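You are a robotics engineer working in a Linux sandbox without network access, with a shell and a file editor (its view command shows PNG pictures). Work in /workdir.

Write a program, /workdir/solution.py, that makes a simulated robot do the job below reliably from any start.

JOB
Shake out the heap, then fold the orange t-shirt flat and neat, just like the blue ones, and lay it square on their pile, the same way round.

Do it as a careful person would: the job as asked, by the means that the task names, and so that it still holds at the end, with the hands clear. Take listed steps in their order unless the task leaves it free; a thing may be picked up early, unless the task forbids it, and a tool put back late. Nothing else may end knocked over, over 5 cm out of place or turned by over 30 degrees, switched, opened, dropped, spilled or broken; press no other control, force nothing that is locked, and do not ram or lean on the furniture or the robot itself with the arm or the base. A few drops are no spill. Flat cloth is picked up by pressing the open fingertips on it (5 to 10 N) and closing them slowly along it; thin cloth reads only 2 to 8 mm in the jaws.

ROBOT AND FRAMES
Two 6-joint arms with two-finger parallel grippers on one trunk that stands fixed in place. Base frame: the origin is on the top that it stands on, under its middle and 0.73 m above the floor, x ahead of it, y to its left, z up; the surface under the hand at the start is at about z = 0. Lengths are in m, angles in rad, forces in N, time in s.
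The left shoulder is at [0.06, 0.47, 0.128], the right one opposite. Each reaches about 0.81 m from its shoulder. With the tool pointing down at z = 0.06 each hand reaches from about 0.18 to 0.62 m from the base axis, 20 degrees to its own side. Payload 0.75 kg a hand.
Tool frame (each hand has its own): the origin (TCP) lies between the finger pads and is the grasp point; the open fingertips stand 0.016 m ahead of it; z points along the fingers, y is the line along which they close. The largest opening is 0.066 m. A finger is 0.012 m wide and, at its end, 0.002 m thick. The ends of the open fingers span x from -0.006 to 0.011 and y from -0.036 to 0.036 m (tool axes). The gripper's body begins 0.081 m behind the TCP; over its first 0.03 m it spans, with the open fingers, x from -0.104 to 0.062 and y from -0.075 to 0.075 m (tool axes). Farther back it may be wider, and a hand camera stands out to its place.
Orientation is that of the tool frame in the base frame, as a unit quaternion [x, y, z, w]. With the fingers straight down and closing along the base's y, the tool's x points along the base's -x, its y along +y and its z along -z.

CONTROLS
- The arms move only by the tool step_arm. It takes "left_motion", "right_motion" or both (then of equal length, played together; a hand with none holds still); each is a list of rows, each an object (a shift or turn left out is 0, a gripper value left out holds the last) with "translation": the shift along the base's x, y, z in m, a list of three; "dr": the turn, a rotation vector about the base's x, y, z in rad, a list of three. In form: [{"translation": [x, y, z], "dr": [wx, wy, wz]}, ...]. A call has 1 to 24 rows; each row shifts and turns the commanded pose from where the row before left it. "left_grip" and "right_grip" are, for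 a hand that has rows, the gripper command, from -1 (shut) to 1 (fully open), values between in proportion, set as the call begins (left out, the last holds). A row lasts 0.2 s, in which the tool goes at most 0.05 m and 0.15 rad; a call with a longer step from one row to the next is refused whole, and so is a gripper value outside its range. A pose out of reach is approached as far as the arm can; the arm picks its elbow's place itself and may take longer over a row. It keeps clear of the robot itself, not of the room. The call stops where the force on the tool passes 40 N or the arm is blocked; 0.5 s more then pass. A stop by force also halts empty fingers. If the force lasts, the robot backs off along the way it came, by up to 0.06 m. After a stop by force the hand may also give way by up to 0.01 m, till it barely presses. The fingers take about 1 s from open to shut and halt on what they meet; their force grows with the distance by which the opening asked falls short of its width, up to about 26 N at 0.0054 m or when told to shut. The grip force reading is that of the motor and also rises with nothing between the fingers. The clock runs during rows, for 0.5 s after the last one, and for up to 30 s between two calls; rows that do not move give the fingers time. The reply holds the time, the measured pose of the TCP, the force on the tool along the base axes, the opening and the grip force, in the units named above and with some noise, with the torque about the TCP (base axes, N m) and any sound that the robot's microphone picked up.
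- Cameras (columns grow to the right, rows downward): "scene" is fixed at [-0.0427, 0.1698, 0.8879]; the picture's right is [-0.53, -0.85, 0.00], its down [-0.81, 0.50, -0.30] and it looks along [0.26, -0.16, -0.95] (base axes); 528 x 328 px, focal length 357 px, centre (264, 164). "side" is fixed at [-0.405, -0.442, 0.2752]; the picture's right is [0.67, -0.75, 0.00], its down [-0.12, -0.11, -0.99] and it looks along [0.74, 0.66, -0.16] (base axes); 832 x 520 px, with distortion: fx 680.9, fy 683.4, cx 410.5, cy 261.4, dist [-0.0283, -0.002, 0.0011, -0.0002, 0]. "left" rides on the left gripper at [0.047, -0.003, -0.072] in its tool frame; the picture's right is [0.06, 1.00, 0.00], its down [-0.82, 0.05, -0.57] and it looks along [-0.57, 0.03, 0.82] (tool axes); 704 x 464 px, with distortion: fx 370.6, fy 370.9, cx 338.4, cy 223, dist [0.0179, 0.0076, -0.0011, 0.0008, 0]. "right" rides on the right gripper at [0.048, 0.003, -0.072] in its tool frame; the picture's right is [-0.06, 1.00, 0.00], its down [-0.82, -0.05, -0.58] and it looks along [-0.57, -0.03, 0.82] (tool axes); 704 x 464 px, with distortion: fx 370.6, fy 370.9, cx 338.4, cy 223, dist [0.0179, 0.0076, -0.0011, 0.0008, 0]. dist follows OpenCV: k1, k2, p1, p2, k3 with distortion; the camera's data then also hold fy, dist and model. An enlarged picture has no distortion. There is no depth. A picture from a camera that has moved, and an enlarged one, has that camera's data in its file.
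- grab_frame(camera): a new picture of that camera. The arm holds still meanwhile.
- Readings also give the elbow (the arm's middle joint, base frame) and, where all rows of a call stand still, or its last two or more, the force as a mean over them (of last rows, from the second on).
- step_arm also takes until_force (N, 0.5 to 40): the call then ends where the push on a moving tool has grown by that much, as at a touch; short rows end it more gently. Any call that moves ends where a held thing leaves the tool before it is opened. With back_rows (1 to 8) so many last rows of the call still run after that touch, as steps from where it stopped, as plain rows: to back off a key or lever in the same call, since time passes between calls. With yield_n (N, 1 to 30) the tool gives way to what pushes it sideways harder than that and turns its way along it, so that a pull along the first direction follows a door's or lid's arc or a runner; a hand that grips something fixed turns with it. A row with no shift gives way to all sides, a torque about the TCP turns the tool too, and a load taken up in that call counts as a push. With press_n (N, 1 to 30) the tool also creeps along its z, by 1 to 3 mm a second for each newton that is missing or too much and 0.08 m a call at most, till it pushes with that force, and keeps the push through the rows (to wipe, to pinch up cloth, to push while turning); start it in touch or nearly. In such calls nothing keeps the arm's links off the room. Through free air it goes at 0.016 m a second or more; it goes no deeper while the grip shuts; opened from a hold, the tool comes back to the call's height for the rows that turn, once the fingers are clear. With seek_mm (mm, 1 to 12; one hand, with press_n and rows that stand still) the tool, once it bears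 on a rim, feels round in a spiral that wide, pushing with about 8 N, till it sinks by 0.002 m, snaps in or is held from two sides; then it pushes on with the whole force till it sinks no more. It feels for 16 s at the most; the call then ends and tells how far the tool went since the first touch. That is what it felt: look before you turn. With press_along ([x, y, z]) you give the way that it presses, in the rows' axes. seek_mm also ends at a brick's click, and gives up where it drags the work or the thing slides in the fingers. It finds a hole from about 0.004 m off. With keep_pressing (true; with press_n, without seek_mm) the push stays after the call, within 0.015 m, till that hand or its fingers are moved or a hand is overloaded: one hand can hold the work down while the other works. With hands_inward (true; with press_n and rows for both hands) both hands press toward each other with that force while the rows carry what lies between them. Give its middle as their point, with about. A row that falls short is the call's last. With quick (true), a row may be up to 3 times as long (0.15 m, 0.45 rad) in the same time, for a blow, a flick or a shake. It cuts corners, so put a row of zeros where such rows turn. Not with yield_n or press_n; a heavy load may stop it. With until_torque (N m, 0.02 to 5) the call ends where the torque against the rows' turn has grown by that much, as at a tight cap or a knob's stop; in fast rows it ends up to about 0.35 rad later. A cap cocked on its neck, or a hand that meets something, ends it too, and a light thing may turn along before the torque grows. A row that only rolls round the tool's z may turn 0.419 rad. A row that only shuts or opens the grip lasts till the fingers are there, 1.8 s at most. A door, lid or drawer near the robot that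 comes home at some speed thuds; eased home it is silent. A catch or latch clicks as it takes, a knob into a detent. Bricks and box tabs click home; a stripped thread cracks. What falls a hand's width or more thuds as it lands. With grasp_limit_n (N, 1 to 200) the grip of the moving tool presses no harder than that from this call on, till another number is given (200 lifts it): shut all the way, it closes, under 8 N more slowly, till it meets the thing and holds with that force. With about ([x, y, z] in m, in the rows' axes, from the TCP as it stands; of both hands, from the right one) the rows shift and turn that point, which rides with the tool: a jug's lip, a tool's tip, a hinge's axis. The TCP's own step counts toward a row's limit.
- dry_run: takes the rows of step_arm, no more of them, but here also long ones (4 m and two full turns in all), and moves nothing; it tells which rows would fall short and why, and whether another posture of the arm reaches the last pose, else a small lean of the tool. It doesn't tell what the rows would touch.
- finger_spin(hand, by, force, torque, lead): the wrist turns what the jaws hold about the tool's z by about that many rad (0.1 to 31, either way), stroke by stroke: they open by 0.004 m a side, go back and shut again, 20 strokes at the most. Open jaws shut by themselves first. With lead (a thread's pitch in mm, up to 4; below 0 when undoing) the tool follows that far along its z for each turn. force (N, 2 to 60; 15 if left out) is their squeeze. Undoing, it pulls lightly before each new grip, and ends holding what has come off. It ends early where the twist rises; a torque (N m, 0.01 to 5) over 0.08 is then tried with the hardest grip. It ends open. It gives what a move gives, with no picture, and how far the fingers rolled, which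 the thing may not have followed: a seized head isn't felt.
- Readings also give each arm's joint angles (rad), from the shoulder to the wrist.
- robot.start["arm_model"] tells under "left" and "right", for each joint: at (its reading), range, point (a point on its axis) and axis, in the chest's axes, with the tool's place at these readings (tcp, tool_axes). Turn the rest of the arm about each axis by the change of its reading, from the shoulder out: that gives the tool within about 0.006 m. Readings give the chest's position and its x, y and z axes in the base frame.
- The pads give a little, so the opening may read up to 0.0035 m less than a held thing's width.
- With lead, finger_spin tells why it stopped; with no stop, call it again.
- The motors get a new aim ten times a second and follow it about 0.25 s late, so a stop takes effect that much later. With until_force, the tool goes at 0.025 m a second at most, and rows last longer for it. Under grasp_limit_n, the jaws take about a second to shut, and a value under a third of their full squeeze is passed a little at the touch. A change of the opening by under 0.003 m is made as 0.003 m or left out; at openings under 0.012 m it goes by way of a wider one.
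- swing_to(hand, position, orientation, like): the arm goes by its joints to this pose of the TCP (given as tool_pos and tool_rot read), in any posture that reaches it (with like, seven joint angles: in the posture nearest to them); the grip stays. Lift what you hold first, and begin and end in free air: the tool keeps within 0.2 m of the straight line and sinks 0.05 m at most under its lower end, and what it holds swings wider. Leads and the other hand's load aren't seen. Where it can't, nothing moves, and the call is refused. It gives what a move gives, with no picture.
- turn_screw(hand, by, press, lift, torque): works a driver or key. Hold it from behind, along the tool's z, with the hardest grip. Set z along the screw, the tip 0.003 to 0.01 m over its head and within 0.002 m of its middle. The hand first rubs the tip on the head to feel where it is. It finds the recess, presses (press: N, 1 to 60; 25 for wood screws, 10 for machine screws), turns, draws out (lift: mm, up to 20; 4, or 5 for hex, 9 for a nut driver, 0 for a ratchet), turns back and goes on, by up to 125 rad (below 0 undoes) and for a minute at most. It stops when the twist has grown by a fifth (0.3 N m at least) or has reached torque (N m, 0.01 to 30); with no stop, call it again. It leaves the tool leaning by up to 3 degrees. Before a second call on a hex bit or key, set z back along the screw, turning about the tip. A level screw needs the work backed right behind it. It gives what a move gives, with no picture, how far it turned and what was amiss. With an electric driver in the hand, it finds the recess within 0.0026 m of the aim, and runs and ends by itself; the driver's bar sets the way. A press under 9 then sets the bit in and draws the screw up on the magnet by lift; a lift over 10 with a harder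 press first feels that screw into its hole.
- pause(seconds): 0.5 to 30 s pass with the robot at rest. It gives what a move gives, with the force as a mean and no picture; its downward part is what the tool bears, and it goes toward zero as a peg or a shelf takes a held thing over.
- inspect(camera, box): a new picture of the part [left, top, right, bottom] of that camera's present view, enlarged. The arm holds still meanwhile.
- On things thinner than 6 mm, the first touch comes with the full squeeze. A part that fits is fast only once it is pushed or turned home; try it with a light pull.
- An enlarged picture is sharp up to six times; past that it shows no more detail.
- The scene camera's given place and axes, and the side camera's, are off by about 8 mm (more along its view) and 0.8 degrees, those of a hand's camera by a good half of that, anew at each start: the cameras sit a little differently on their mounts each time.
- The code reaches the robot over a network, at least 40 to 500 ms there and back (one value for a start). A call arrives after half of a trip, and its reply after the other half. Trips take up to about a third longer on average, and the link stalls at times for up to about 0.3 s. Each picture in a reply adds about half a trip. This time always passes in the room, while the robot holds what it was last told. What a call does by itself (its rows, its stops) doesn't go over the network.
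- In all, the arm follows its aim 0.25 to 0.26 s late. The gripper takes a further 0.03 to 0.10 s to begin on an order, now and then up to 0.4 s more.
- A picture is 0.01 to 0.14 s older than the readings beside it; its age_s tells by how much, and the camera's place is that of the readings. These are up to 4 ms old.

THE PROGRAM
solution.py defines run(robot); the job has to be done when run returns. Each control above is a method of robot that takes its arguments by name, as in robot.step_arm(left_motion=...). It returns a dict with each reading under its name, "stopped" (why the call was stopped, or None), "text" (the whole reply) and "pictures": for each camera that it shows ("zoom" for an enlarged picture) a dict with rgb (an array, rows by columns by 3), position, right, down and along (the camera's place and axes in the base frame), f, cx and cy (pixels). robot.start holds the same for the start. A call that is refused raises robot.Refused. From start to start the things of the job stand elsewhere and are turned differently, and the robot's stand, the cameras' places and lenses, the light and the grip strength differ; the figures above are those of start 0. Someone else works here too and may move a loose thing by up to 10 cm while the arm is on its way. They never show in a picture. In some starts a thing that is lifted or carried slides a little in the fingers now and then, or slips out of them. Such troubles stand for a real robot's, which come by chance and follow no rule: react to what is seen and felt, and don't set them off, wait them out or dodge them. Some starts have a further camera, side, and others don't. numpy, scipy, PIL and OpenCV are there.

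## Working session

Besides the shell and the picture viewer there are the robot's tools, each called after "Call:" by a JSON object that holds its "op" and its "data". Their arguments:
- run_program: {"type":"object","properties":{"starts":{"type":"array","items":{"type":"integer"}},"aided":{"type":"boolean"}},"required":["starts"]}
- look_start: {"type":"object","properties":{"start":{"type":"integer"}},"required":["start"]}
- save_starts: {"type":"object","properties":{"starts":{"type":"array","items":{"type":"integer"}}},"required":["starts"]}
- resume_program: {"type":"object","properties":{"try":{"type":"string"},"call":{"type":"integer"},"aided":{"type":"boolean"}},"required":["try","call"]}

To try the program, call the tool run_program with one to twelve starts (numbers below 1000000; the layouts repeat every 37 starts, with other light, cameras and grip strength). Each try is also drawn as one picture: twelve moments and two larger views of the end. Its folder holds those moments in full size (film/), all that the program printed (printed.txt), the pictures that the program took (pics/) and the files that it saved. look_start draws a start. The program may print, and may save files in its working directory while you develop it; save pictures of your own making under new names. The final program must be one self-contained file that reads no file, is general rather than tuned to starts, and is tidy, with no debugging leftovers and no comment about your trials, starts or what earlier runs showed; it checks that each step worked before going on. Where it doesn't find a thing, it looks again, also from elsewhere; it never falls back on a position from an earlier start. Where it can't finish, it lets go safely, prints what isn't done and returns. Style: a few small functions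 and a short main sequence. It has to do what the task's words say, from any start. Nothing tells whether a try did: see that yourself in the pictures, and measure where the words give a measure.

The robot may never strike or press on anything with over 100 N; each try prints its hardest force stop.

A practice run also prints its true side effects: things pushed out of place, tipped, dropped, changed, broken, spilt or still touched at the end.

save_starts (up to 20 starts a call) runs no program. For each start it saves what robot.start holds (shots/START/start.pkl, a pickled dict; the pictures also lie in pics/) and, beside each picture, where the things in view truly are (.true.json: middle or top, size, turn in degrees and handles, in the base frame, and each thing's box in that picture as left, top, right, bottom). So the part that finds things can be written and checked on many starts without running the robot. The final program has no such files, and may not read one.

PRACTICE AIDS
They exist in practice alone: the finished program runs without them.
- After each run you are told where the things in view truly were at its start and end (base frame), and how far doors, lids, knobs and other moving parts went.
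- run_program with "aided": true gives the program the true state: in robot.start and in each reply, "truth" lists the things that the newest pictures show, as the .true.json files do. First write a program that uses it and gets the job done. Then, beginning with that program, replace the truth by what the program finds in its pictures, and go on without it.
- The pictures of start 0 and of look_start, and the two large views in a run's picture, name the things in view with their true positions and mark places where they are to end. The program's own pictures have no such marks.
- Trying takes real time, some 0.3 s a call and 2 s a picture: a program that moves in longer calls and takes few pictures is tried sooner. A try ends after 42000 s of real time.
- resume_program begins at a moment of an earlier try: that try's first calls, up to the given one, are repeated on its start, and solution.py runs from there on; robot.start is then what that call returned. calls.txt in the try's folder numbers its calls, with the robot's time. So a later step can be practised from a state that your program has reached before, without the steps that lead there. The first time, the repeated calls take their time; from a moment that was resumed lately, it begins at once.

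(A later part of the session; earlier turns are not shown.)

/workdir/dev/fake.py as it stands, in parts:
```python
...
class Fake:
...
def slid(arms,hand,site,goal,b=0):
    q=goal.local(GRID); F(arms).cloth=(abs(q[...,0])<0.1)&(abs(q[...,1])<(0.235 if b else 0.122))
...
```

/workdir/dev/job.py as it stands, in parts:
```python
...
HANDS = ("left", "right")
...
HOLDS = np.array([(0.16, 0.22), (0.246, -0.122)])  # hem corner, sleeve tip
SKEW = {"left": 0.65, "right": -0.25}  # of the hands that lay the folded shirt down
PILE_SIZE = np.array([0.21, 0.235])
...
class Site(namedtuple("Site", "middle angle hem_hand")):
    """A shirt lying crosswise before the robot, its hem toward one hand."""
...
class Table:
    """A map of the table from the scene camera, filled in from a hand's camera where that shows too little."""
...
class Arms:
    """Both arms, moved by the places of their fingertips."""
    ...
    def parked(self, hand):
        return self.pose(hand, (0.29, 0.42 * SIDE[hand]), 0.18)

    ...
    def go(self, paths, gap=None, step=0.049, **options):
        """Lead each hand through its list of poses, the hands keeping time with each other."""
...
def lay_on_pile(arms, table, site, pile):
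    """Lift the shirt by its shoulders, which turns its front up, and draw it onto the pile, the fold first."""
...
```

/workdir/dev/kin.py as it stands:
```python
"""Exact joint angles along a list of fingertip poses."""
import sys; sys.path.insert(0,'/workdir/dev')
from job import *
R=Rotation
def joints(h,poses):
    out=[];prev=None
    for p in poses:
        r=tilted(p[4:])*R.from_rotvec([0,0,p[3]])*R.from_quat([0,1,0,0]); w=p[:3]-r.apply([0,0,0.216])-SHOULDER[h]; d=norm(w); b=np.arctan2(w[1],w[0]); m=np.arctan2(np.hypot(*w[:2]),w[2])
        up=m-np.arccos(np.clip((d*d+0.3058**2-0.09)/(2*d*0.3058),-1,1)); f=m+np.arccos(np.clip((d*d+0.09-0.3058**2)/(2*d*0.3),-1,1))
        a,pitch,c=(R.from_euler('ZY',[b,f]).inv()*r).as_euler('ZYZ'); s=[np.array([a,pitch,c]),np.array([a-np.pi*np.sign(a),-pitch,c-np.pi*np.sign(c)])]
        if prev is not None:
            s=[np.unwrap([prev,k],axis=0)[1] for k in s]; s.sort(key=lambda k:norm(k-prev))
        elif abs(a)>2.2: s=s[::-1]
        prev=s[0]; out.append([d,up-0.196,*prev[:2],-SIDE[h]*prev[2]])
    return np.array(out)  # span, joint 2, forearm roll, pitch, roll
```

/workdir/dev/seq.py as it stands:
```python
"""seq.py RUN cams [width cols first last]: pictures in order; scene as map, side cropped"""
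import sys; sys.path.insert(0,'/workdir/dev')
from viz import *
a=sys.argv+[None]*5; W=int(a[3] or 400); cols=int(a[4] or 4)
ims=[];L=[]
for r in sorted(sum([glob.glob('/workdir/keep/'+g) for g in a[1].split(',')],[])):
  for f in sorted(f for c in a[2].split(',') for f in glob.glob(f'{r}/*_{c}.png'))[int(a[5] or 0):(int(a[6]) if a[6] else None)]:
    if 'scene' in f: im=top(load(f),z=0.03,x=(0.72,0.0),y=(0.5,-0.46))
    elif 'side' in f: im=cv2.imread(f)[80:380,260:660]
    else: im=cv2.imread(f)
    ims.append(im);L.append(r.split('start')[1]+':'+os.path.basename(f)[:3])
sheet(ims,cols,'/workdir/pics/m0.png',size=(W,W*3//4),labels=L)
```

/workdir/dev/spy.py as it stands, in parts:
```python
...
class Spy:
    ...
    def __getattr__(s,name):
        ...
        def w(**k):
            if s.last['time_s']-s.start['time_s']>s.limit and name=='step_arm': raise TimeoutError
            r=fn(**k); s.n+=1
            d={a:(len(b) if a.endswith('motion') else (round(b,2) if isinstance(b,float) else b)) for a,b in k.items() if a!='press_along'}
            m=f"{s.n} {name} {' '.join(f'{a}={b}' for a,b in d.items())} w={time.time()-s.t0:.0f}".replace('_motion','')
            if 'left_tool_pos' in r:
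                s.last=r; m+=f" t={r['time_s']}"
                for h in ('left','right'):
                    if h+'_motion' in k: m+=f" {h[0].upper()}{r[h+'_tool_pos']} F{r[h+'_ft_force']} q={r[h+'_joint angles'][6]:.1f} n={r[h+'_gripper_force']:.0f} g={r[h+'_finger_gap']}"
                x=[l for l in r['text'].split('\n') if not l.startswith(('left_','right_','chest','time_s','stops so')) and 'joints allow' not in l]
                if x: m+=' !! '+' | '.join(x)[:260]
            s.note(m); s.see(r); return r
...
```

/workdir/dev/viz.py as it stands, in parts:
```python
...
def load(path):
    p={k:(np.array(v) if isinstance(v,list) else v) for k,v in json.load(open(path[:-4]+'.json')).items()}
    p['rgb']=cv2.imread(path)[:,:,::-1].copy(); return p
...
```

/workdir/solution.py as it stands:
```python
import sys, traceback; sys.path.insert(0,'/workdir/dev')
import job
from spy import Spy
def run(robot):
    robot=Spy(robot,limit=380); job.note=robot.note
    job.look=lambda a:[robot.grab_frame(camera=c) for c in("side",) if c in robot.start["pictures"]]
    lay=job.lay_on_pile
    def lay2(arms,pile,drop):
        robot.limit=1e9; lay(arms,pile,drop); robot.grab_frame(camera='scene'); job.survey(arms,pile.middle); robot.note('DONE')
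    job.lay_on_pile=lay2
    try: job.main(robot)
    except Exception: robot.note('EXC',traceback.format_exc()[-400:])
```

```bash
cd /workdir && cat > dev/landcheck.py <<'E'
"""Joint margins along the scoop and landing, for the true piles."""
import sys,json; sys.path.insert(0,'/workdir/dev')
from fake import *
from kin import joints
P=json.load(open('/workdir/dev/piles.json')); np.set_printoptions(precision=2)
sb=job.steps_between; go=job.Arms.go
for n in sys.argv[1:]:
    f=Fake(int(n)); arms=Arms(f); arms.go({h:[arms.parked(h)] for h in HANDS}); table=Table(arms); arms.offset={h:np.array([0.012,-0.008]) for h in HANDS}
    x,y,a=P[n]; pile=Site(np.array([x,y]),a,'right'); site=Site(np.array([0.22,-0.05]),0.,'left'); slid(arms,0,0,site); T={h:[] for h in HANDS}
    def go2(s,paths,*a,**k):
        for h,p in paths.items():
            for u,v in zip([s.aim[h]]+p[:-1],p): T[h]+=list(np.linspace(u,v,6)[1:])
        go(s,paths,*a,**k)
    job.Arms.go=go2; log=[]; job.note=lambda *a:log.append(a); lay_on_pile(arms,table,site,pile); job.Arms.go=go
    print(n,[l[1] for l in log if l[0]=='packet'],end=' ')
    for h in HANDS: J=joints(h,T[h]); print(h[0],'span %.3f j2 %.2f fr %.1f pitch %.1f..%.1f roll %.2f |'%(J[:,0].max(),J[:,1].max(),abs(J[:,2]).max(),J[:,3].min(),J[:,3].max(),abs(J[:,4]).max()),end=' ')
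    print()
E
python3 dev/landcheck.py 9 31 0 24 30 26 3 20 2 10
```

```text
9 [array([ 0.18, -0.17])] l span 0.580 j2 0.72 fr 1.4 pitch 0.7..1.5 roll 2.83 | r span 0.537 j2 0.54 fr 1.5 pitch 0.2..1.5 roll 2.52 | 
31 [array([ 0.18, -0.17])] l span 0.581 j2 0.74 fr 1.4 pitch 0.7..1.5 roll 2.83 | r span 0.495 j2 0.58 fr 1.5 pitch 0.2..1.5 roll 1.53 | 
0 [array([ 0.18, -0.16])] l span 0.580 j2 0.75 fr 1.4 pitch 0.7..1.5 roll 2.80 | r span 0.580 j2 0.77 fr 1.5 pitch 0.4..1.5 roll 3.02 | 
24 [array([ 0.2 , -0.12])] l span 0.581 j2 0.78 fr 1.4 pitch 0.7..1.8 roll 2.74 | r span 0.580 j2 0.96 fr 1.5 pitch 0.3..1.5 roll 1.45 | 
30 [array([ 0.2 , -0.12])] l span 0.580 j2 0.83 fr 1.4 pitch 0.7..1.9 roll 2.74 | r span 0.580 j2 0.96 fr 1.5 pitch 0.3..1.5 roll 1.45 | 
26 [array([ 0.22, -0.07])] l span 0.580 j2 0.80 fr 1.4 pitch 0.7..1.5 roll 2.68 | r span 0.598 j2 1.15 fr 1.5 pitch 0.2..1.5 roll 1.67 | 
3 [array([ 0.23, -0.03])] l span 0.580 j2 0.83 fr 1.4 pitch 0.7..1.9 roll 2.63 | r span 0.598 j2 1.19 fr 1.5 pitch 0.2..1.5 roll 1.57 | 
20 [array([ 0.23, -0.03])] l span 0.580 j2 0.99 fr 1.4 pitch 0.7..1.7 roll 2.63 | r span 0.597 j2 1.19 fr 1.5 pitch 0.2..1.5 roll 1.52 | 
2 [array([ 0.23, -0.03])] l span 0.581 j2 0.99 fr 1.4 pitch 0.7..1.7 roll 2.63 | r span 0.597 j2 1.19 fr 1.5 pitch 0.2..1.5 roll 1.47 | 
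10 [array([ 0.23, -0.03])] l span 0.580 j2 0.98 fr 1.4 pitch 0.7..1.7 roll 2.63 | r span 0.597 j2 1.19 fr 1.5 pitch 0.2..1.5 roll 1.44 | 
```

```bash
cd /workdir && sed 's/    print()$/    print(); print(np.c_[np.array(T["right"]),J][-100::4])/' dev/landcheck.py > /tmp/lc.py && python3 /tmp/lc.py 0
```

```text
0 [array([ 0.18, -0.16])] l span 0.580 j2 0.75 fr 1.4 pitch 0.7..1.5 roll 2.80 | r span 0.580 j2 0.77 fr 1.5 pitch 0.4..1.5 roll 3.02 | 
[[ 0.34 -0.14  0.27  1.68  0.18  0.95  0.4  -0.21  0.9   0.91 -1.51]
 [ 0.41 -0.09  0.27  1.67  0.24  0.94  0.46  0.04  0.83  0.84 -1.45]
 [ 0.48 -0.04  0.27  1.66  0.3   0.92  0.52  0.32  0.72  0.85 -1.33]
 [ 0.55  0.01  0.27  1.42  0.57  0.94  0.56  0.55  0.53  0.63 -1.  ]
 [ 0.59  0.04  0.25  1.37  0.68  0.94  0.58  0.71  0.44  0.54 -0.9 ]
 [ 0.57  0.05  0.21  1.68  0.53  0.92  0.58  0.74  0.54  0.63 -1.25]
 [ 0.51  0.08  0.18  2.26  0.29  0.94  0.57  0.75  0.66  0.72 -1.82]
 [ 0.46  0.11  0.13  2.62  0.25  0.96  0.55  0.72  0.79  0.56 -2.28]
 [ 0.43  0.12  0.09  2.82  0.24  0.97  0.54  0.74  0.93  0.45 -2.61]
 [ 0.42  0.13  0.07  2.9   0.24  0.97  0.53  0.76  1.02  0.4  -2.78]
 [ 0.42  0.13  0.07  2.9   0.24  0.97  0.53  0.77  1.03  0.39 -2.79]
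 [ 0.42  0.13  0.07  2.9   0.24  0.97  0.53  0.77  1.03  0.39 -2.79]
 [ 0.42  0.13  0.08  2.9   0.24  0.97  0.53  0.76  1.01  0.4  -2.77]
 [ 0.42  0.13  0.08  2.9   0.24  0.97  0.53  0.75  0.99  0.41 -2.74]
 [ 0.42  0.13  0.08  2.9   0.24  0.97  0.53  0.75  0.97  0.41 -2.73]
 [ 0.42  0.12  0.08  2.9   0.24  0.97  0.53  0.73  1.    0.41 -2.76]
 [ 0.41  0.1   0.09  2.9   0.24  0.97  0.51  0.65  1.12  0.4  -2.89]
 [ 0.41  0.08  0.09  2.88  0.24  0.97  0.49  0.59  1.23  0.39 -3.  ]
 [ 0.41  0.08  0.09  2.87  0.24  0.97  0.48  0.57  1.26  0.39 -3.02]
 [ 0.41  0.07  0.09  2.87  0.24  0.97  0.48  0.57  1.26  0.39 -3.02]
 [ 0.4   0.07  0.09  2.86  0.24  0.97  0.48  0.55  1.26  0.4  -3.02]
 [ 0.4   0.06  0.1   2.84  0.24  0.97  0.47  0.51  1.27  0.4  -3.02]
 [ 0.4   0.05  0.11  2.82  0.24  0.97  0.46  0.46  1.28  0.41 -3.02]
 [ 0.4   0.04  0.15  2.85  0.24  0.97  0.46  0.38  1.09  0.46 -2.83]
 [ 0.35 -0.15  0.18  1.81  0.14  0.58  0.4  -0.05  0.47  0.89 -1.37]]
```

```bash
cd /workdir && sed -i 's/"right": -0.25}/"right": -0.12}/' dev/job.py && python3 dev/landcheck.py 0 19 && cp dev/batch.py solution.py && cat dev/keep
```

```text
0 [array([ 0.18, -0.16])] l span 0.580 j2 0.75 fr 1.4 pitch 0.7..1.5 roll 2.80 | r span 0.580 j2 0.75 fr 1.5 pitch 0.3..1.5 roll 2.70 | 
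19 [array([ 0.19, -0.14])] l span 0.581 j2 0.77 fr 1.4 pitch 0.7..1.5 roll 2.74 | r span 0.581 j2 0.90 fr 1.5 pitch 0.3..1.5 roll 2.13 | 
#!/bin/bash
# keep RUN: copy a run's scene and hand pictures to a place that survives
cd /workdir; for d in runs/$1*; do k=keep/$(basename $d); mkdir -p $k; cp -n $d/pics/* $k/ 2>/dev/null; done; du -sh keep
```

Call:
{"op": "run_program", "data": {"starts": [3,16,26,0,10,5,1,9,11,13,21,4], "aided": true}}

```text
start 3: the program ran to its end; ended at 302 s after 157 calls; force stops 0; side effects: gl tee is still touched; picture: runs/042_start3/film.png
truly, at the start (base frame, m): orange t-shirt middle [0.208, -0.038, 0.036], its own corners (two of the hem, then the upper outer ends) [[0.257, -0.096, 0.002], [0.188, -0.05, 0.002], [0.271, 0.049, 0.001], [0.192, -0.134, 0.001]], the middle of its top edge [0.184, 0.07, 0.001], 17% lying open; folded blue t-shirt middle [0.555, 0.255, 0.043], turned 45.0 degrees; folded blue t-shirt middle [0.555, 0.267, 0.022], turned 43.0 degrees; guest laundry board middle [0.561, 0.256, 0.007], turned 44.0 degrees
truly, at the end (base frame, m): orange t-shirt middle [0.196, -0.005, 0.005], its own corners (two of the hem, then the upper outer ends) [[0.434, 0.146, 0.003], [0.406, -0.201, 0.013], [0.106, -0.234, 0.032], [0.088, 0.261, 0.019]], the middle of its top edge [0.183, 0.011, 0.007], 73% lying open; folded blue t-shirt middle [0.555, 0.255, 0.043], turned 45.0 degrees; guest laundry board middle [0.561, 0.256, 0.007], turned 44.0 degrees; folded blue t-shirt middle [0.555, 0.267, 0.022], turned 43.0 degrees
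truly, parts that move: airer winch crank turns from 0 (shut) to 1440 (open) degrees: 0 at the start, 0 to 0 on the way, 0 at the end

start 16: the program ran to its end; ended at 226 s after 141 calls; force stops 0; side effects: none; picture: runs/042_start16/film.png
truly, at the start (base frame, m): orange t-shirt middle [0.215, -0.026, 0.036], its own corners (two of the hem, then the upper outer ends) [[0.132, -0.009, 0.004], [0.213, 0.061, 0.001], [0.27, -0.013, 0.009], [0.229, -0.051, 0.001]], the middle of its top edge [0.261, -0.056, 0.015], 15% lying open; folded blue t-shirt middle [0.546, 0.241, 0.043], turned 53.0 degrees; folded blue t-shirt middle [0.537, 0.252, 0.022], turned 50.0 degrees; guest laundry board middle [0.552, 0.243, 0.007], turned 51.0 degrees
truly, at the end (base frame, m): orange t-shirt middle [0.515, 0.235, 0.068], its own corners (two of the hem, then the upper outer ends) [[0.426, 0.241, 0.055], [0.455, 0.325, 0.063], [0.503, 0.213, 0.082], [0.518, 0.221, 0.07]], the middle of its top edge [0.423, 0.285, 0.045], 25% lying open; folded blue t-shirt middle [0.546, 0.241, 0.043], turned 53.0 degrees; folded blue t-shirt middle [0.537, 0.252, 0.022], turned 50.0 degrees; guest laundry board middle [0.552, 0.243, 0.007], turned 51.0 degrees
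truly, parts that move: airer winch crank turns from 0 (shut) to 1440 (open) degrees: 0 at the start, 0 to 0 on the way, 0 at the end

start 26: the program ran to its end; ended at 385 s after 207 calls; force stops 0; side effects: gl pile was pushed out of place; picture: runs/042_start26/film.png
truly, at the start (base frame, m): orange t-shirt middle [0.23, -0.033, 0.036], its own corners (two of the hem, then the upper outer ends) [[0.182, 0.025, 0.002], [0.25, -0.021, 0.002], [0.167, -0.12, 0.001], [0.247, 0.064, 0.001]], the middle of its top edge [0.254, -0.141, 0.001], 18% lying open; folded blue t-shirt middle [0.554, 0.233, 0.043], turned 60.0 degrees; folded blue t-shirt middle [0.543, 0.241, 0.022], turned 57.0 degrees; guest laundry board middle [0.559, 0.236, 0.007], turned 58.0 degrees
truly, at the end (base frame, m): orange t-shirt middle [0.532, 0.186, 0.067], its own corners (two of the hem, then the upper outer ends) [[0.447, 0.177, 0.07], [0.419, 0.225, 0.061], [0.527, 0.192, 0.084], [0.525, 0.15, 0.061]], the middle of its top edge [0.47, 0.202, 0.089], 24% lying open; folded blue t-shirt middle [0.509, 0.191, 0.043], turned 69.0 degrees; folded blue t-shirt middle [0.543, 0.241, 0.022], turned 57.0 degrees; guest laundry board middle [0.559, 0.236, 0.007], turned 58.0 degrees
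truly, parts that move: airer winch crank turns from 0 (shut) to 1440 (open) degrees: 0 at the start, 0 to 0 on the way, 0 at the end

start 0: the program ran to its end; ended at 300 s after 131 calls; force stops 0; side effects: gl tee is still touched; picture: runs/042_start0/film.png
truly, at the start (base frame, m): orange t-shirt middle [0.138, -0.108, 0.036], its own corners (two of the hem, then the upper outer ends) [[0.186, -0.167, 0.002], [0.117, -0.121, 0.002], [0.201, -0.022, 0.001], [0.121, -0.205, 0.001]], the middle of its top edge [0.114, -0.001, 0.001], 17% lying open; folded blue t-shirt middle [0.492, 0.158, 0.043], turned 62.0 degrees; folded blue t-shirt middle [0.481, 0.166, 0.022], turned 59.0 degrees; guest laundry board middle [0.498, 0.161, 0.007], turned 60.0 degrees
truly, at the end (base frame, m): orange t-shirt middle [0.178, -0.029, 0.006], its own corners (two of the hem, then the upper outer ends) [[0.011, 0.159, 0.018], [0.217, 0.229, 0.011], [0.473, -0.06, 0.007], [-0.03, -0.173, 0.017]], the middle of its top edge [0.242, -0.227, 0.002], 81% lying open; folded blue t-shirt middle [0.497, 0.158, 0.043], turned 60.0 degrees; guest laundry board middle [0.498, 0.161, 0.007], turned 60.0 degrees; folded blue t-shirt middle [0.482, 0.166, 0.022], turned 59.0 degrees
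truly, parts that move: airer winch crank turns from 0 (shut) to 1440 (open) degrees: 0 at the start, 0 to 0 on the way, 0 at the end

start 10: the program ran to its end; ended at 306 s after 153 calls; force stops 0; side effects: none; picture: runs/042_start10/film.png
truly, at the start (base frame, m): orange t-shirt middle [0.23, -0.033, 0.036], its own corners (two of the hem, then the upper outer ends) [[0.182, 0.025, 0.002], [0.25, -0.021, 0.002], [0.167, -0.12, 0.001], [0.247, 0.064, 0.001]], the middle of its top edge [0.254, -0.141, 0.001], 18% lying open; folded blue t-shirt middle [0.573, 0.246, 0.043], turned 22.0 degrees; folded blue t-shirt middle [0.573, 0.255, 0.022], turned 19.0 degrees; guest laundry board middle [0.578, 0.245, 0.007], turned 21.0 degrees; airer winch crank middle [-0.084, 0.197, 0.426], turned to 0.0 degrees (shut 0.0, open 1440.0)
truly, at the end (base frame, m): orange t-shirt middle [0.58, 0.231, 0.065], its own corners (two of the hem, then the upper outer ends) [[0.494, 0.258, 0.055], [0.537, 0.315, 0.055], [0.522, 0.228, 0.071], [0.591, 0.264, 0.08]], the middle of its top edge [0.518, 0.297, 0.085], 23% lying open; folded blue t-shirt middle [0.584, 0.274, 0.043], turned 27.0 degrees; folded blue t-shirt middle [0.574, 0.256, 0.022], turned 19.0 degrees; guest laundry board middle [0.578, 0.245, 0.007], turned 21.0 degrees
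truly, parts that move: airer winch crank turns from 0 (shut) to 1440 (open) degrees: 0 at the start, 0 to 0 on the way, 0 at the end

start 5: the program ran to its end; ended at 376 s after 208 calls; force stops 0; side effects: none; picture: runs/042_start5/film.png
truly, at the start (base frame, m): orange t-shirt middle [0.23, -0.033, 0.036], its own corners (two of the hem, then the upper outer ends) [[0.182, 0.025, 0.002], [0.25, -0.021, 0.002], [0.167, -0.12, 0.001], [0.247, 0.064, 0.001]], the middle of its top edge [0.254, -0.141, 0.001], 18% lying open; folded blue t-shirt middle [0.555, 0.254, 0.043], turned 34.0 degrees; folded blue t-shirt middle [0.56, 0.27, 0.022], turned 32.0 degrees; guest laundry board middle [0.561, 0.254, 0.007], turned 33.0 degrees
truly, at the end (base frame, m): orange t-shirt middle [0.575, 0.272, 0.068], its own corners (two of the hem, then the upper outer ends) [[0.47, 0.316, 0.055], [0.54, 0.351, 0.07], [0.549, 0.285, 0.076], [0.589, 0.321, 0.068]], the middle of its top edge [0.507, 0.351, 0.055], 25% lying open; folded blue t-shirt middle [0.57, 0.299, 0.043], turned 35.0 degrees; folded blue t-shirt middle [0.561, 0.27, 0.022], turned 32.0 degrees; guest laundry board middle [0.561, 0.254, 0.007], turned 33.0 degrees
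truly, parts that move: airer winch crank turns from 0 (shut) to 1440 (open) degrees: 0 at the start, 0 to 0 on the way, 0 at the end

start 1: the program ran to its end; ended at 332 s after 196 calls; force stops 0; side effects: none; picture: runs/042_start1/film.png
truly, at the start (base frame, m): orange t-shirt middle [0.138, -0.108, 0.036], its own corners (two of the hem, then the upper outer ends) [[0.186, -0.167, 0.002], [0.117, -0.121, 0.002], [0.201, -0.022, 0.001], [0.121, -0.205, 0.001]], the middle of its top edge [0.114, -0.001, 0.001], 17% lying open; folded blue t-shirt middle [0.481, 0.167, 0.043], turned 47.0 degrees; folded blue t-shirt middle [0.479, 0.179, 0.022], turned 44.0 degrees; guest laundry board middle [0.487, 0.169, 0.007], turned 45.0 degrees
truly, at the end (base frame, m): orange t-shirt middle [0.475, 0.166, 0.067], its own corners (two of the hem, then the upper outer ends) [[0.393, 0.207, 0.064], [0.433, 0.276, 0.057], [0.447, 0.137, 0.078], [0.461, 0.17, 0.066]], the middle of its top edge [0.39, 0.228, 0.055], 27% lying open; folded blue t-shirt middle [0.481, 0.167, 0.043], turned 47.0 degrees; folded blue t-shirt middle [0.479, 0.179, 0.022], turned 44.0 degrees; guest laundry board middle [0.487, 0.169, 0.007], turned 45.0 degrees
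truly, parts that move: airer winch crank turns from 0 (shut) to 1440 (open) degrees: 0 at the start, 0 to 0 on the way, 0 at the end

start 9: the program ran to its end; ended at 300 s after 161 calls; force stops 1, the hardest at 47 N; side effects: gl tee is still touched; picture: runs/042_start9/film.png
truly, at the start (base frame, m): orange t-shirt middle [0.067, -0.179, 0.036], its own corners (two of the hem, then the upper outer ends) [[0.115, -0.238, 0.002], [0.047, -0.191, 0.002], [0.13, -0.093, 0.001], [0.05, -0.276, 0.001]], the middle of its top edge [0.043, -0.071, 0.001], 17% lying open; folded blue t-shirt middle [0.425, 0.111, 0.043], turned 56.0 degrees; folded blue t-shirt middle [0.415, 0.119, 0.022], turned 53.0 degrees; guest laundry board middle [0.431, 0.113, 0.007], turned 55.0 degrees
truly, at the end (base frame, m): orange t-shirt middle [0.169, -0.078, 0.009], its own corners (two of the hem, then the upper outer ends) [[0.278, -0.031, 0.009], [0.14, 0.191, 0.012], [0.394, -0.034, 0.003], [0.031, -0.277, 0.028]], the middle of its top edge [0.238, -0.247, 0.002], 63% lying open; folded blue t-shirt middle [0.434, 0.108, 0.043], turned 58.0 degrees; guest laundry board middle [0.431, 0.113, 0.007], turned 55.0 degrees; folded blue t-shirt middle [0.42, 0.117, 0.022], turned 55.0 degrees
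truly, parts that move: airer winch crank turns from 0 (shut) to 1440 (open) degrees: 0 at the start, 0 to 0 on the way, 0 at the end

start 11: the program ran to its end; ended at 283 s after 151 calls; force stops 0; side effects: none; picture: runs/042_start11/film.png
truly, at the start (base frame, m): orange t-shirt middle [0.215, -0.026, 0.036], its own corners (two of the hem, then the upper outer ends) [[0.132, -0.009, 0.004], [0.213, 0.061, 0.001], [0.27, -0.013, 0.009], [0.229, -0.051, 0.001]], the middle of its top edge [0.261, -0.056, 0.015], 15% lying open; folded blue t-shirt middle [0.563, 0.24, 0.043], turned 38.0 degrees; folded blue t-shirt middle [0.568, 0.256, 0.022], turned 35.0 degrees; guest laundry board middle [0.569, 0.241, 0.007], turned 37.0 degrees
truly, at the end (base frame, m): orange t-shirt middle [0.587, 0.231, 0.067], its own corners (two of the hem, then the upper outer ends) [[0.497, 0.263, 0.06], [0.52, 0.352, 0.055], [0.58, 0.207, 0.075], [0.621, 0.269, 0.071]], the middle of its top edge [0.532, 0.295, 0.082], 24% lying open; folded blue t-shirt middle [0.567, 0.256, 0.043], turned 38.0 degrees; folded blue t-shirt middle [0.568, 0.257, 0.022], turned 35.0 degrees; guest laundry board middle [0.569, 0.241, 0.007], turned 37.0 degrees
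truly, parts that move: airer winch crank turns from 0 (shut) to 1440 (open) degrees: 0 at the start, 0 to 0 on the way, 0 at the end

start 13: the program ran to its end; ended at 421 s after 237 calls; force stops 3, the hardest at 46 N; side effects: none; picture: runs/042_start13/film.png
truly, at the start (base frame, m): orange t-shirt middle [0.215, -0.026, 0.036], its own corners (two of the hem, then the upper outer ends) [[0.132, -0.009, 0.004], [0.213, 0.061, 0.001], [0.27, -0.013, 0.009], [0.229, -0.051, 0.001]], the middle of its top edge [0.261, -0.056, 0.015], 15% lying open; folded blue t-shirt middle [0.561, 0.257, 0.043], turned 49.0 degrees; folded blue t-shirt middle [0.555, 0.27, 0.022], turned 47.0 degrees; guest laundry board middle [0.567, 0.259, 0.007], turned 48.0 degrees
truly, at the end (base frame, m): orange t-shirt middle [0.198, 0.043, 0.024], its own corners (two of the hem, then the upper outer ends) [[0.211, 0.112, 0.067], [0.259, 0.119, 0.003], [0.225, 0.059, 0.002], [0.25, -0.145, 0.002]], the middle of its top edge [0.222, -0.057, 0.02], 23% lying open; airer winch crank middle [-0.084, 0.197, 0.426], turned to 0.0 degrees (shut 0.0, open 1440.0); folded blue t-shirt middle [0.566, 0.261, 0.043], turned 47.0 degrees; folded blue t-shirt middle [0.555, 0.27, 0.022], turned 47.0 degrees; guest laundry board middle [0.567, 0.259, 0.007], turned 48.0 degrees
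truly, parts that move: airer winch crank turns from 0 (shut) to 1440 (open) degrees: 0 at the start, 0 to 0 on the way, 0 at the end

start 21: the program ran to its end; ended at 301 s after 149 calls; force stops 0; side effects: gl tee is still touched; picture: runs/042_start21/film.png
truly, at the start (base frame, m): orange t-shirt middle [0.215, -0.026, 0.036], its own corners (two of the hem, then the upper outer ends) [[0.132, -0.009, 0.004], [0.213, 0.061, 0.001], [0.27, -0.013, 0.009], [0.229, -0.051, 0.001]], the middle of its top edge [0.261, -0.056, 0.015], 15% lying open; folded blue t-shirt middle [0.565, 0.249, 0.043], turned 30.0 degrees; folded blue t-shirt middle [0.569, 0.263, 0.022], turned 28.0 degrees; guest laundry board middle [0.571, 0.249, 0.007], turned 29.0 degrees
truly, at the end (base frame, m): orange t-shirt middle [0.201, 0.054, 0.007], its own corners (two of the hem, then the upper outer ends) [[0.333, -0.189, 0.002], [0.073, -0.173, 0.008], [0.075, 0.194, 0.005], [0.436, 0.118, 0.001]], the middle of its top edge [0.195, 0.257, 0.002], 82% lying open; folded blue t-shirt middle [0.565, 0.249, 0.043], turned 30.0 degrees; folded blue t-shirt middle [0.569, 0.263, 0.022], turned 28.0 degrees; guest laundry board middle [0.571, 0.249, 0.007], turned 29.0 degrees
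truly, parts that move: airer winch crank turns from 0 (shut) to 1440 (open) degrees: 0 at the start, 0 to 0 on the way, 0 at the end

start 4: the program ran to its end; ended at 280 s after 165 calls; force stops 0; side effects: none; picture: runs/042_start4/film.png
truly, at the start (base frame, m): orange t-shirt middle [0.138, -0.108, 0.036], its own corners (two of the hem, then the upper outer ends) [[0.186, -0.167, 0.002], [0.117, -0.121, 0.002], [0.201, -0.022, 0.001], [0.121, -0.205, 0.001]], the middle of its top edge [0.114, -0.001, 0.001], 17% lying open; folded blue t-shirt middle [0.507, 0.178, 0.043], turned 52.0 degrees; folded blue t-shirt middle [0.498, 0.188, 0.022], turned 50.0 degrees; guest laundry board middle [0.513, 0.18, 0.007], turned 51.0 degrees
truly, at the end (base frame, m): orange t-shirt middle [0.527, 0.156, 0.066], its own corners (two of the hem, then the upper outer ends) [[0.433, 0.177, 0.064], [0.47, 0.233, 0.058], [0.496, 0.151, 0.058], [0.559, 0.165, 0.064]], the middle of its top edge [0.464, 0.229, 0.061], 27% lying open; folded blue t-shirt middle [0.507, 0.177, 0.043], turned 53.0 degrees; folded blue t-shirt middle [0.498, 0.188, 0.022], turned 50.0 degrees; guest laundry board middle [0.513, 0.18, 0.007], turned 51.0 degrees
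truly, parts that move: airer winch crank turns from 0 (shut) to 1440 (open) degrees: 0 at the start, 0 to 0 on the way, 0 at the end
```

```bash
cd /workdir && dev/keep 042; for r in runs/042*; do echo "$(basename $r) $(grep -E '^(FORCE|taut|laid|SETB|strip|packet|result|DONE|EXC)' $r/log.txt | sed -E 's/^laid \[[^]]*\]/L/; s/^(strip|packet) \[[^]]*\]/\1/; s/ s 0.14//; s/print //; s/astray/as/; s/flaw/f/; s/taut left/t/; s/True/T/; s/False/F/; s/Traceback.*//' | tr '\n' ';')"; done
```

```text
570M	keep
042_start0 FORCE 3;t 0.278 0.279;taut right 0.279 0.28;L 0.77 f 1.54 as 0.104 F;t 0.346 0.353;L 0.61 f 1.22 as 0.07 F;L 1.05 s 0.25 f 2.17 as 0.043 F;t 0.339 0.346;L 0.85 f 1.7 as 0.061 F;L 1.1 s 0.25 f 2.2 as 0.08 F;EXC _motion": r for h, r in rows.items()}, **grips, **options);
042_start1 FORCE 3;t 0.331 0.341;taut right 0.341 0.353;L 1.03 f 2.06 as 0.053 T;t 0.339 0.349;L 0.42 f 1.16 as 0.051 T;t 0.332 0.34;L 0.19 f 0.37 as 0.062 F;strip -0.153 [0.204 0.5  ] fill 0.92;packet -1.336 [0.211 0.272] fill 0.89;t 0.145 0.153;result [-0.015 -0.004] 0.05 [0.215 0.28 ] fill 0.8 blue 0.0043 T;DONE;result [-0.011 -0.008] 0.131 [0.213 0.27 ] fill 0.83 blue 0.004 T;
042_start10 FORCE 1;t 0.329 0.33;taut right 0.33 0.333;L 0.2 f 0.4 as 0.034 T;t 0.338 0.339;L 0.21 f 0.42 as 0.02 F;strip 0.005 [0.207 0.486] fill 0.91;packet 1.709 [0.215 0.248] fill 0.9;t 0.131 0.133;result [0.001 0.006] 0.333 [0.2   0.217] fill 0.83 blue 0.0068 T;DONE;result [-0.001  0.006] 0.362 [0.197 0.218] fill 0.83 blue 0.0062 T;
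042_start11 FORCE 1;t 0.33 0.332;taut right 0.332 0.334;L 0.26 f 0.51 as 0.033 F;strip -0.074 [0.208 0.491] fill 0.87;packet -1.326 [0.213 0.251] fill 0.87;t 0.132 0.135;result [-0.002  0.015] 0.279 [0.205 0.229] fill 0.8 blue 0.0072 T;DONE;result [-0.001  0.011] 0.219 [0.204 0.227] fill 0.79 blue 0.0066 T;
042_start13 FORCE 3;t 0.334 0.342;taut right 0.342 0.357;L 0.49 f 0.98 as 0.02 T;t 0.332 0.347;L 0.45 f 0.89 as 0.013 F;strip -0.058 [0.203 0.507] fill 0.94;packet -1.344 [0.216 0.258] fill 0.89;t 0.118 0.12;SETBACK stopped in row 2 (left hand): the held thing left the tool; the commanded pose is now the measured one;SETBACK stopped in row 3 (left hand): the held thing left the tool; the commanded pose is now the measured one;SETBACK the shirt hangs bunched up;t 0.332 0.346;L 0.31 f 0.62 as 0.058 F;SETBACK an arm fell short of its aim;SETBACK the cloth slipped from the fingers;EXC _motion": r for h, r in rows.items()}, **grips, **options);
042_start16 FORCE 3;t 0.333 0.341;taut right 0.341 0.345;L 0.17 f 0.34 as 0.026 F;strip 0.0 [0.21  0.486] fill 0.92;packet -1.337 [0.212 0.25 ] fill 0.89;t 0.125 0.134;result [-0.044 -0.016] 0.006 [0.213 0.246] fill 0.86 blue 0.002 T;DONE;result [-0.041 -0.028] -0.001 [0.212 0.239] fill 0.86 blue 0.0017 T;
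042_start21 FORCE 3;t 0.317 0.321;taut right 0.321 0.324;L 0.57 f 1.14 as 0.047 F;t 0.344 0.359;L 0.76 f 1.53 as 0.025 T;t 0.335 0.35;L 0.99 f 1.97 as 0.026 F;t 0.337 0.351;L 1.21 f 2.42 as 0.05 T;t 0.327 0.34;L 0.66 f 1.32 as 0.045 F;L 0.46 s 0.25 f 0.92 as 0.039 F;t 0.339 0.354;L 0.98 f 1.96 as 0.069 T;t 0.349 0.362;L 0.98 f 1.95 as 0.12 F;EXC _motion": r for h, r in rows.items()}, **grips, **options);
042_start26 FORCE 3;SETBACK the cloth slipped from the fingers;t 0.335 0.348;taut right 0.348 0.354;L 0.41 f 0.83 as 0.038 F;t 0.332 0.345;L 0.5 f 1.01 as 0.034 T;t 0.336 0.351;L 0.1 f 0.2 as 0.042 F;strip -0.096 [0.205 0.495] fill 0.94;packet -1.309 [0.207 0.258] fill 0.91;t 0.125 0.134;result [-0.08   0.031] 0.783 [0.3   0.219] fill 0.66 blue 0.0088 F;DONE;result [-0.091  0.03 ] 0.658 [0.294 0.224] fill 0.66 blue 0.0085 F;
042_start3 FORCE 3;t 0.31 0.32;taut right 0.32 0.327;L 0.58 f 1.16 as 0.035 F;t 0.315 0.322;L 1.22 f 2.43 as 0.076 F;t 0.332 0.338;L 0.13 f 0.27 as 0.062 T;t 0.335 0.349;L 0.64 f 1.28 as 0.029 F;L 0.7 s 0.25 f 1.41 as 0.015 F;t 0.345 0.358;L 1.51 f 3.02 as 0.075 T;EXC _motion": r for h, r in rows.items()}, **grips, **options);
042_start4 FORCE 1;t 0.335 0.339;taut right 0.339 0.34;L 0.76 f 1.52 as 0.057 T;t 0.33 0.331;L 0.37 f 0.75 as 0.014 F;strip -0.053 [0.207 0.494] fill 0.92;packet 1.802 [0.223 0.268] fill 0.88;t 0.137 0.139;result [0.009 0.014] -0.057 [0.223 0.232] fill 0.88 blue 0.0072 T;DONE;result [0.008 0.011] -0.06 [0.223 0.228] fill 0.87 blue 0.0071 T;
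042_start5 FORCE 1;t 0.336 0.338;taut right 0.338 0.34;L 0.26 f 0.53 as 0.022 T;t 0.338 0.342;L 0.16 f 0.36 as 0.028 F;strip 0.005 [0.211 0.484] fill 0.91;packet -1.265 [0.218 0.258] fill 0.9;t 0.141 0.143;result [ 0.025 -0.012] 0.101 [0.205 0.232] fill 0.77 blue 0.0032 F;DONE;result [ 0.026 -0.014] 0.097 [0.208 0.229] fill 0.76 blue 0.006 F;
042_start9 FORCE 3;t 0.33 0.34;taut right 0.34 0.354;L 0.81 f 1.61 as 0.016 F;t 0.34 0.348;L 0.88 f 1.77 as 0.059 T;t 0.339 0.347;L 0.66 f 1.56 as 0.054 F;L 1.21 s 0.25 f 2.41 as 0.125 F;t 0.331 0.34;L 0.3 f 0.61 as 0.147 T;t 0.338 0.347;L 0.91 f 1.82 as 0.013 F;t 0.332 0.34;L 1.42 f 2.83 as 0.086 T;EXC _motion": r for h, r in rows.items()}, **grips, **options);
```

```bash
cd /workdir && python3 dev/judge.py '042*'; python3 dev/seq.py '042_start1,042_start10,042_start11,042_start16,042_start26,042_start4,042_start5' left 480 4 -2 -1; for s in 26 5 10 16; do echo == $s; sed -n '/^span 0.1/,/^DONE/p' runs/042_start$s/log.txt | sed -E 's/TRUTH \{"centre": (\[[^]]*\]).*"top_z": ([0-9.]+).*/T \1 \2/; s/ w=[0-9]+//; s/ q=[-0-9.]+ n=[0-9]+//g; s/step_arm //; s/(left|right)(_grip)?=[-0-9.]+ //g' | grep -vE 'grab_frame|^off|^taut' | cut -c1-200 | tail -n +7 | head -13; done
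```

```text
042_start1     near  -8.9 far  10.1 collar -11.4 fold  10.0 turn   1.7 size 19.0 x 21.4 neck (-2.4,-10.8) top 0.092 | blue moved (0.0,0.0) 0
042_start10    near  -8.8 far   8.6 collar  -8.1 fold  10.6 turn  14.2 size 17.4 x 18.7 neck (-3.1, -6.8) top 0.115 | blue moved (2.1,-2.2) 5
042_start11    near  -8.1 far   8.4 collar  -8.5 fold  11.4 turn   5.5 size 16.5 x 19.9 neck ( 0.8, -6.2) top 0.103 | blue moved (1.3,-1.0) 0
042_start16    near -10.7 far   7.2 collar -13.7 fold   7.5 turn  -5.9 size 17.9 x 21.3 neck (-2.1,-12.5) top 0.101 | blue moved (0.0,0.0) 0
042_start26    near -12.2 far   3.5 collar  -9.5 fold   8.6 turn  24.2 size 15.7 x 18.1 neck (-2.5, -5.7) top 0.113 | blue moved (-5.9,-1.8) 9
042_start4     near  -9.7 far   9.8 collar  -8.6 fold  12.6 turn -10.9 size 19.5 x 21.3 neck ( 1.3, -6.5) top 0.094 | blue moved (-0.1,0.1) 1
042_start5     near  -7.3 far  12.3 collar -10.9 fold   9.5 turn   7.2 size 19.6 x 20.4 neck (-1.1,-10.7) top 0.102 | blue moved (3.8,-2.9) 1
== 26
180 press_n=3 t=346.6 L[0.3042, 0.0303, 0.2888] F[8.8, -11.6, 2.8] g=0.006
   T [0.302, -0.049, 0.207] 0.323
   T [0.302, -0.049, 0.207] 0.323
182 t=352.8 L[0.5702, 0.3031, 0.1191] F[17.3, -0.4, -3.5] g=0.0059 R[0.4927, 0.162, 0.1271] F[3.6, 4.3, 2.8] g=0.008
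   T [0.6, 0.203, 0.078] 0.154
183 t=353.9 L[0.5391, 0.3228, 0.0787] F[14.4, -0.3, -1.8] g=0.0061 R[0.4618, 0.1798, 0.0866] F[3.8, 5.1, 5.2] g=0.0083
   T [0.575, 0.222, 0.069] 0.116
184 t=355.0 L[0.5375, 0.3246, 0.0804] F[8.0, -2.7, -5.6] g=0.006 R[0.4631, 0.184, 0.0838] F[-11.1, -20.0, 4.3] g=0.0085
   T [0.574, 0.224, 0.068] 0.117
   BLUE [[0.554, 0.234, 0.043], 60.0]
   T [0.574, 0.224, 0.068] 0.117
186 t=357.6 L[0.5299, 0.3813, 0.0975] F[1.7, -1.3, -6.4] g=0.0502 R[0.4329, 0.1394, 0.0908] F[2.4, 4.6, -5.1] g=0.0502
   T [0.529, 0.184, 0.072] 0.119
== 5
182 press_n=1 t=341.2 L[0.2919, 0.0574, 0.2842] F[1.1, -4.4, 2.4] g=0.0081
   T [0.288, -0.029, 0.218] 0.327
   T [0.288, -0.029, 0.218] 0.327
184 t=346.8 L[0.5892, 0.3214, 0.0872] F[-4.0, -0.9, 2.7] g=0.0076 R[0.4554, 0.2082, 0.0772] F[-14.6, -23.5, 1.5] g=0.0064
   T [0.561, 0.225, 0.072] 0.138
185 t=347.9 L[0.5886, 0.3257, 0.0806] F[-22.7, -1.9, 0.9] g=0.0076 R[0.4558, 0.209, 0.0803] F[-14.3, -23.6, 2.7] g=0.0064
   T [0.56, 0.229, 0.071] 0.121
   T [0.56, 0.229, 0.071] 0.12
187 t=350.1 L[0.6004, 0.3769, 0.0854] F[5.3, 0.1, -2.7] g=0.0493 R[0.4263, 0.1643, 0.0905] F[-1.8, -2.4, -6.8] g=0.0501
   T [0.574, 0.273, 0.068] 0.102
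   BLUE [[0.569, 0.299, 0.042], 35.0]
188 quick=True t=354.0 L[0.2913, 0.4169, 0.2027] F[9.3, -1.7, 3.1] g=0.0498 R[0.2901, -0.4133, 0.2034] F[9.0, 2.5, 3.5] g=0.0501
   T [0.574, 0.273, 0.069] 0.103
== 10
127 press_n=1 t=265.6 L[0.2911, 0.0345, 0.2768] F[1.8, -6.0, 2.4] g=0.0083
   T [0.288, -0.045, 0.219] 0.327
   T [0.288, -0.045, 0.219] 0.327
129 t=271.8 L[0.5976, 0.2848, 0.0832] F[-22.9, -0.3, -0.2] g=0.0078 R[0.4682, 0.196, 0.0777] F[-13.1, -19.2, 4.3] g=0.006
   T [0.564, 0.2, 0.068] 0.12
130 t=273.1 L[0.606, 0.2901, 0.0807] F[-26.4, -1.2, 0.8] g=0.0078 R[0.469, 0.2028, 0.0797] F[-12.9, -21.8, 3.0] g=0.006
   T [0.566, 0.205, 0.068] 0.122
   T [0.566, 0.205, 0.068] 0.122
132 t=275.9 L[0.6159, 0.3474, 0.0876] F[-7.3, -0.4, -4.4] g=0.0506 R[0.4375, 0.1602, 0.0882] F[5.4, 7.2, -5.3] g=0.0501
   T [0.58, 0.231, 0.066] 0.115
   BLUE [[0.584, 0.275, 0.043], 27.0]
133 quick=True t=279.6 L[0.2879, 0.4147, 0.2017] F[9.0, -0.9, 4.0] g=0.0506 R[0.292, -0.4192, 0.2004] F[8.5, 2.7, 2.6] g=0.0501
   T [0.58, 0.231, 0.066] 0.115
== 16
114 press_n=3 t=192.8 L[0.2959, 0.0403, 0.2863] F[7.8, -11.6, 4.3] g=0.008
   T [0.286, -0.048, 0.227] 0.34
   T [0.286, -0.048, 0.227] 0.34
116 t=198.3 L[0.5654, 0.3151, 0.1167] F[16.4, -0.3, -3.4] g=0.0078 R[0.4808, 0.1846, 0.1245] F[-8.3, -12.4, 1.8] g=0.008
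   T [0.543, 0.224, 0.09] 0.162
117 t=199.3 L[0.5366, 0.3375, 0.076] F[14.5, 0.9, -1.7] g=0.0082 R[0.4556, 0.2071, 0.0787] F[-14.6, -25.1, 2.4] g=0.008
   T [0.52, 0.241, 0.071] 0.115
118 t=200.4 L[0.543, 0.3402, 0.0865] F[-6.4, -1.8, -1.5] g=0.0078 R[0.452, 0.2101, 0.0809] F[4.9, 5.5, 2.1] g=0.008
   T [0.52, 0.244, 0.072] 0.123
   T [0.52, 0.244, 0.072] 0.124
120 t=202.6 L[0.5477, 0.396, 0.1102] F[-8.0, -2.8, -0.8] g=0.0502 R[0.4225, 0.1641, 0.0904] F[-0.9, -3.5, -7.1] g=0.0498
   T [0.514, 0.236, 0.069] 0.101
121 quick=True t=206.2 L[0.2867, 0.4187, 0.2] F[9.2, -1.0, 2.6] g=0.0502 R[0.2954, -0.4163, 0.1975] F[9.6, 2.4, 4.0] g=0.0498
```

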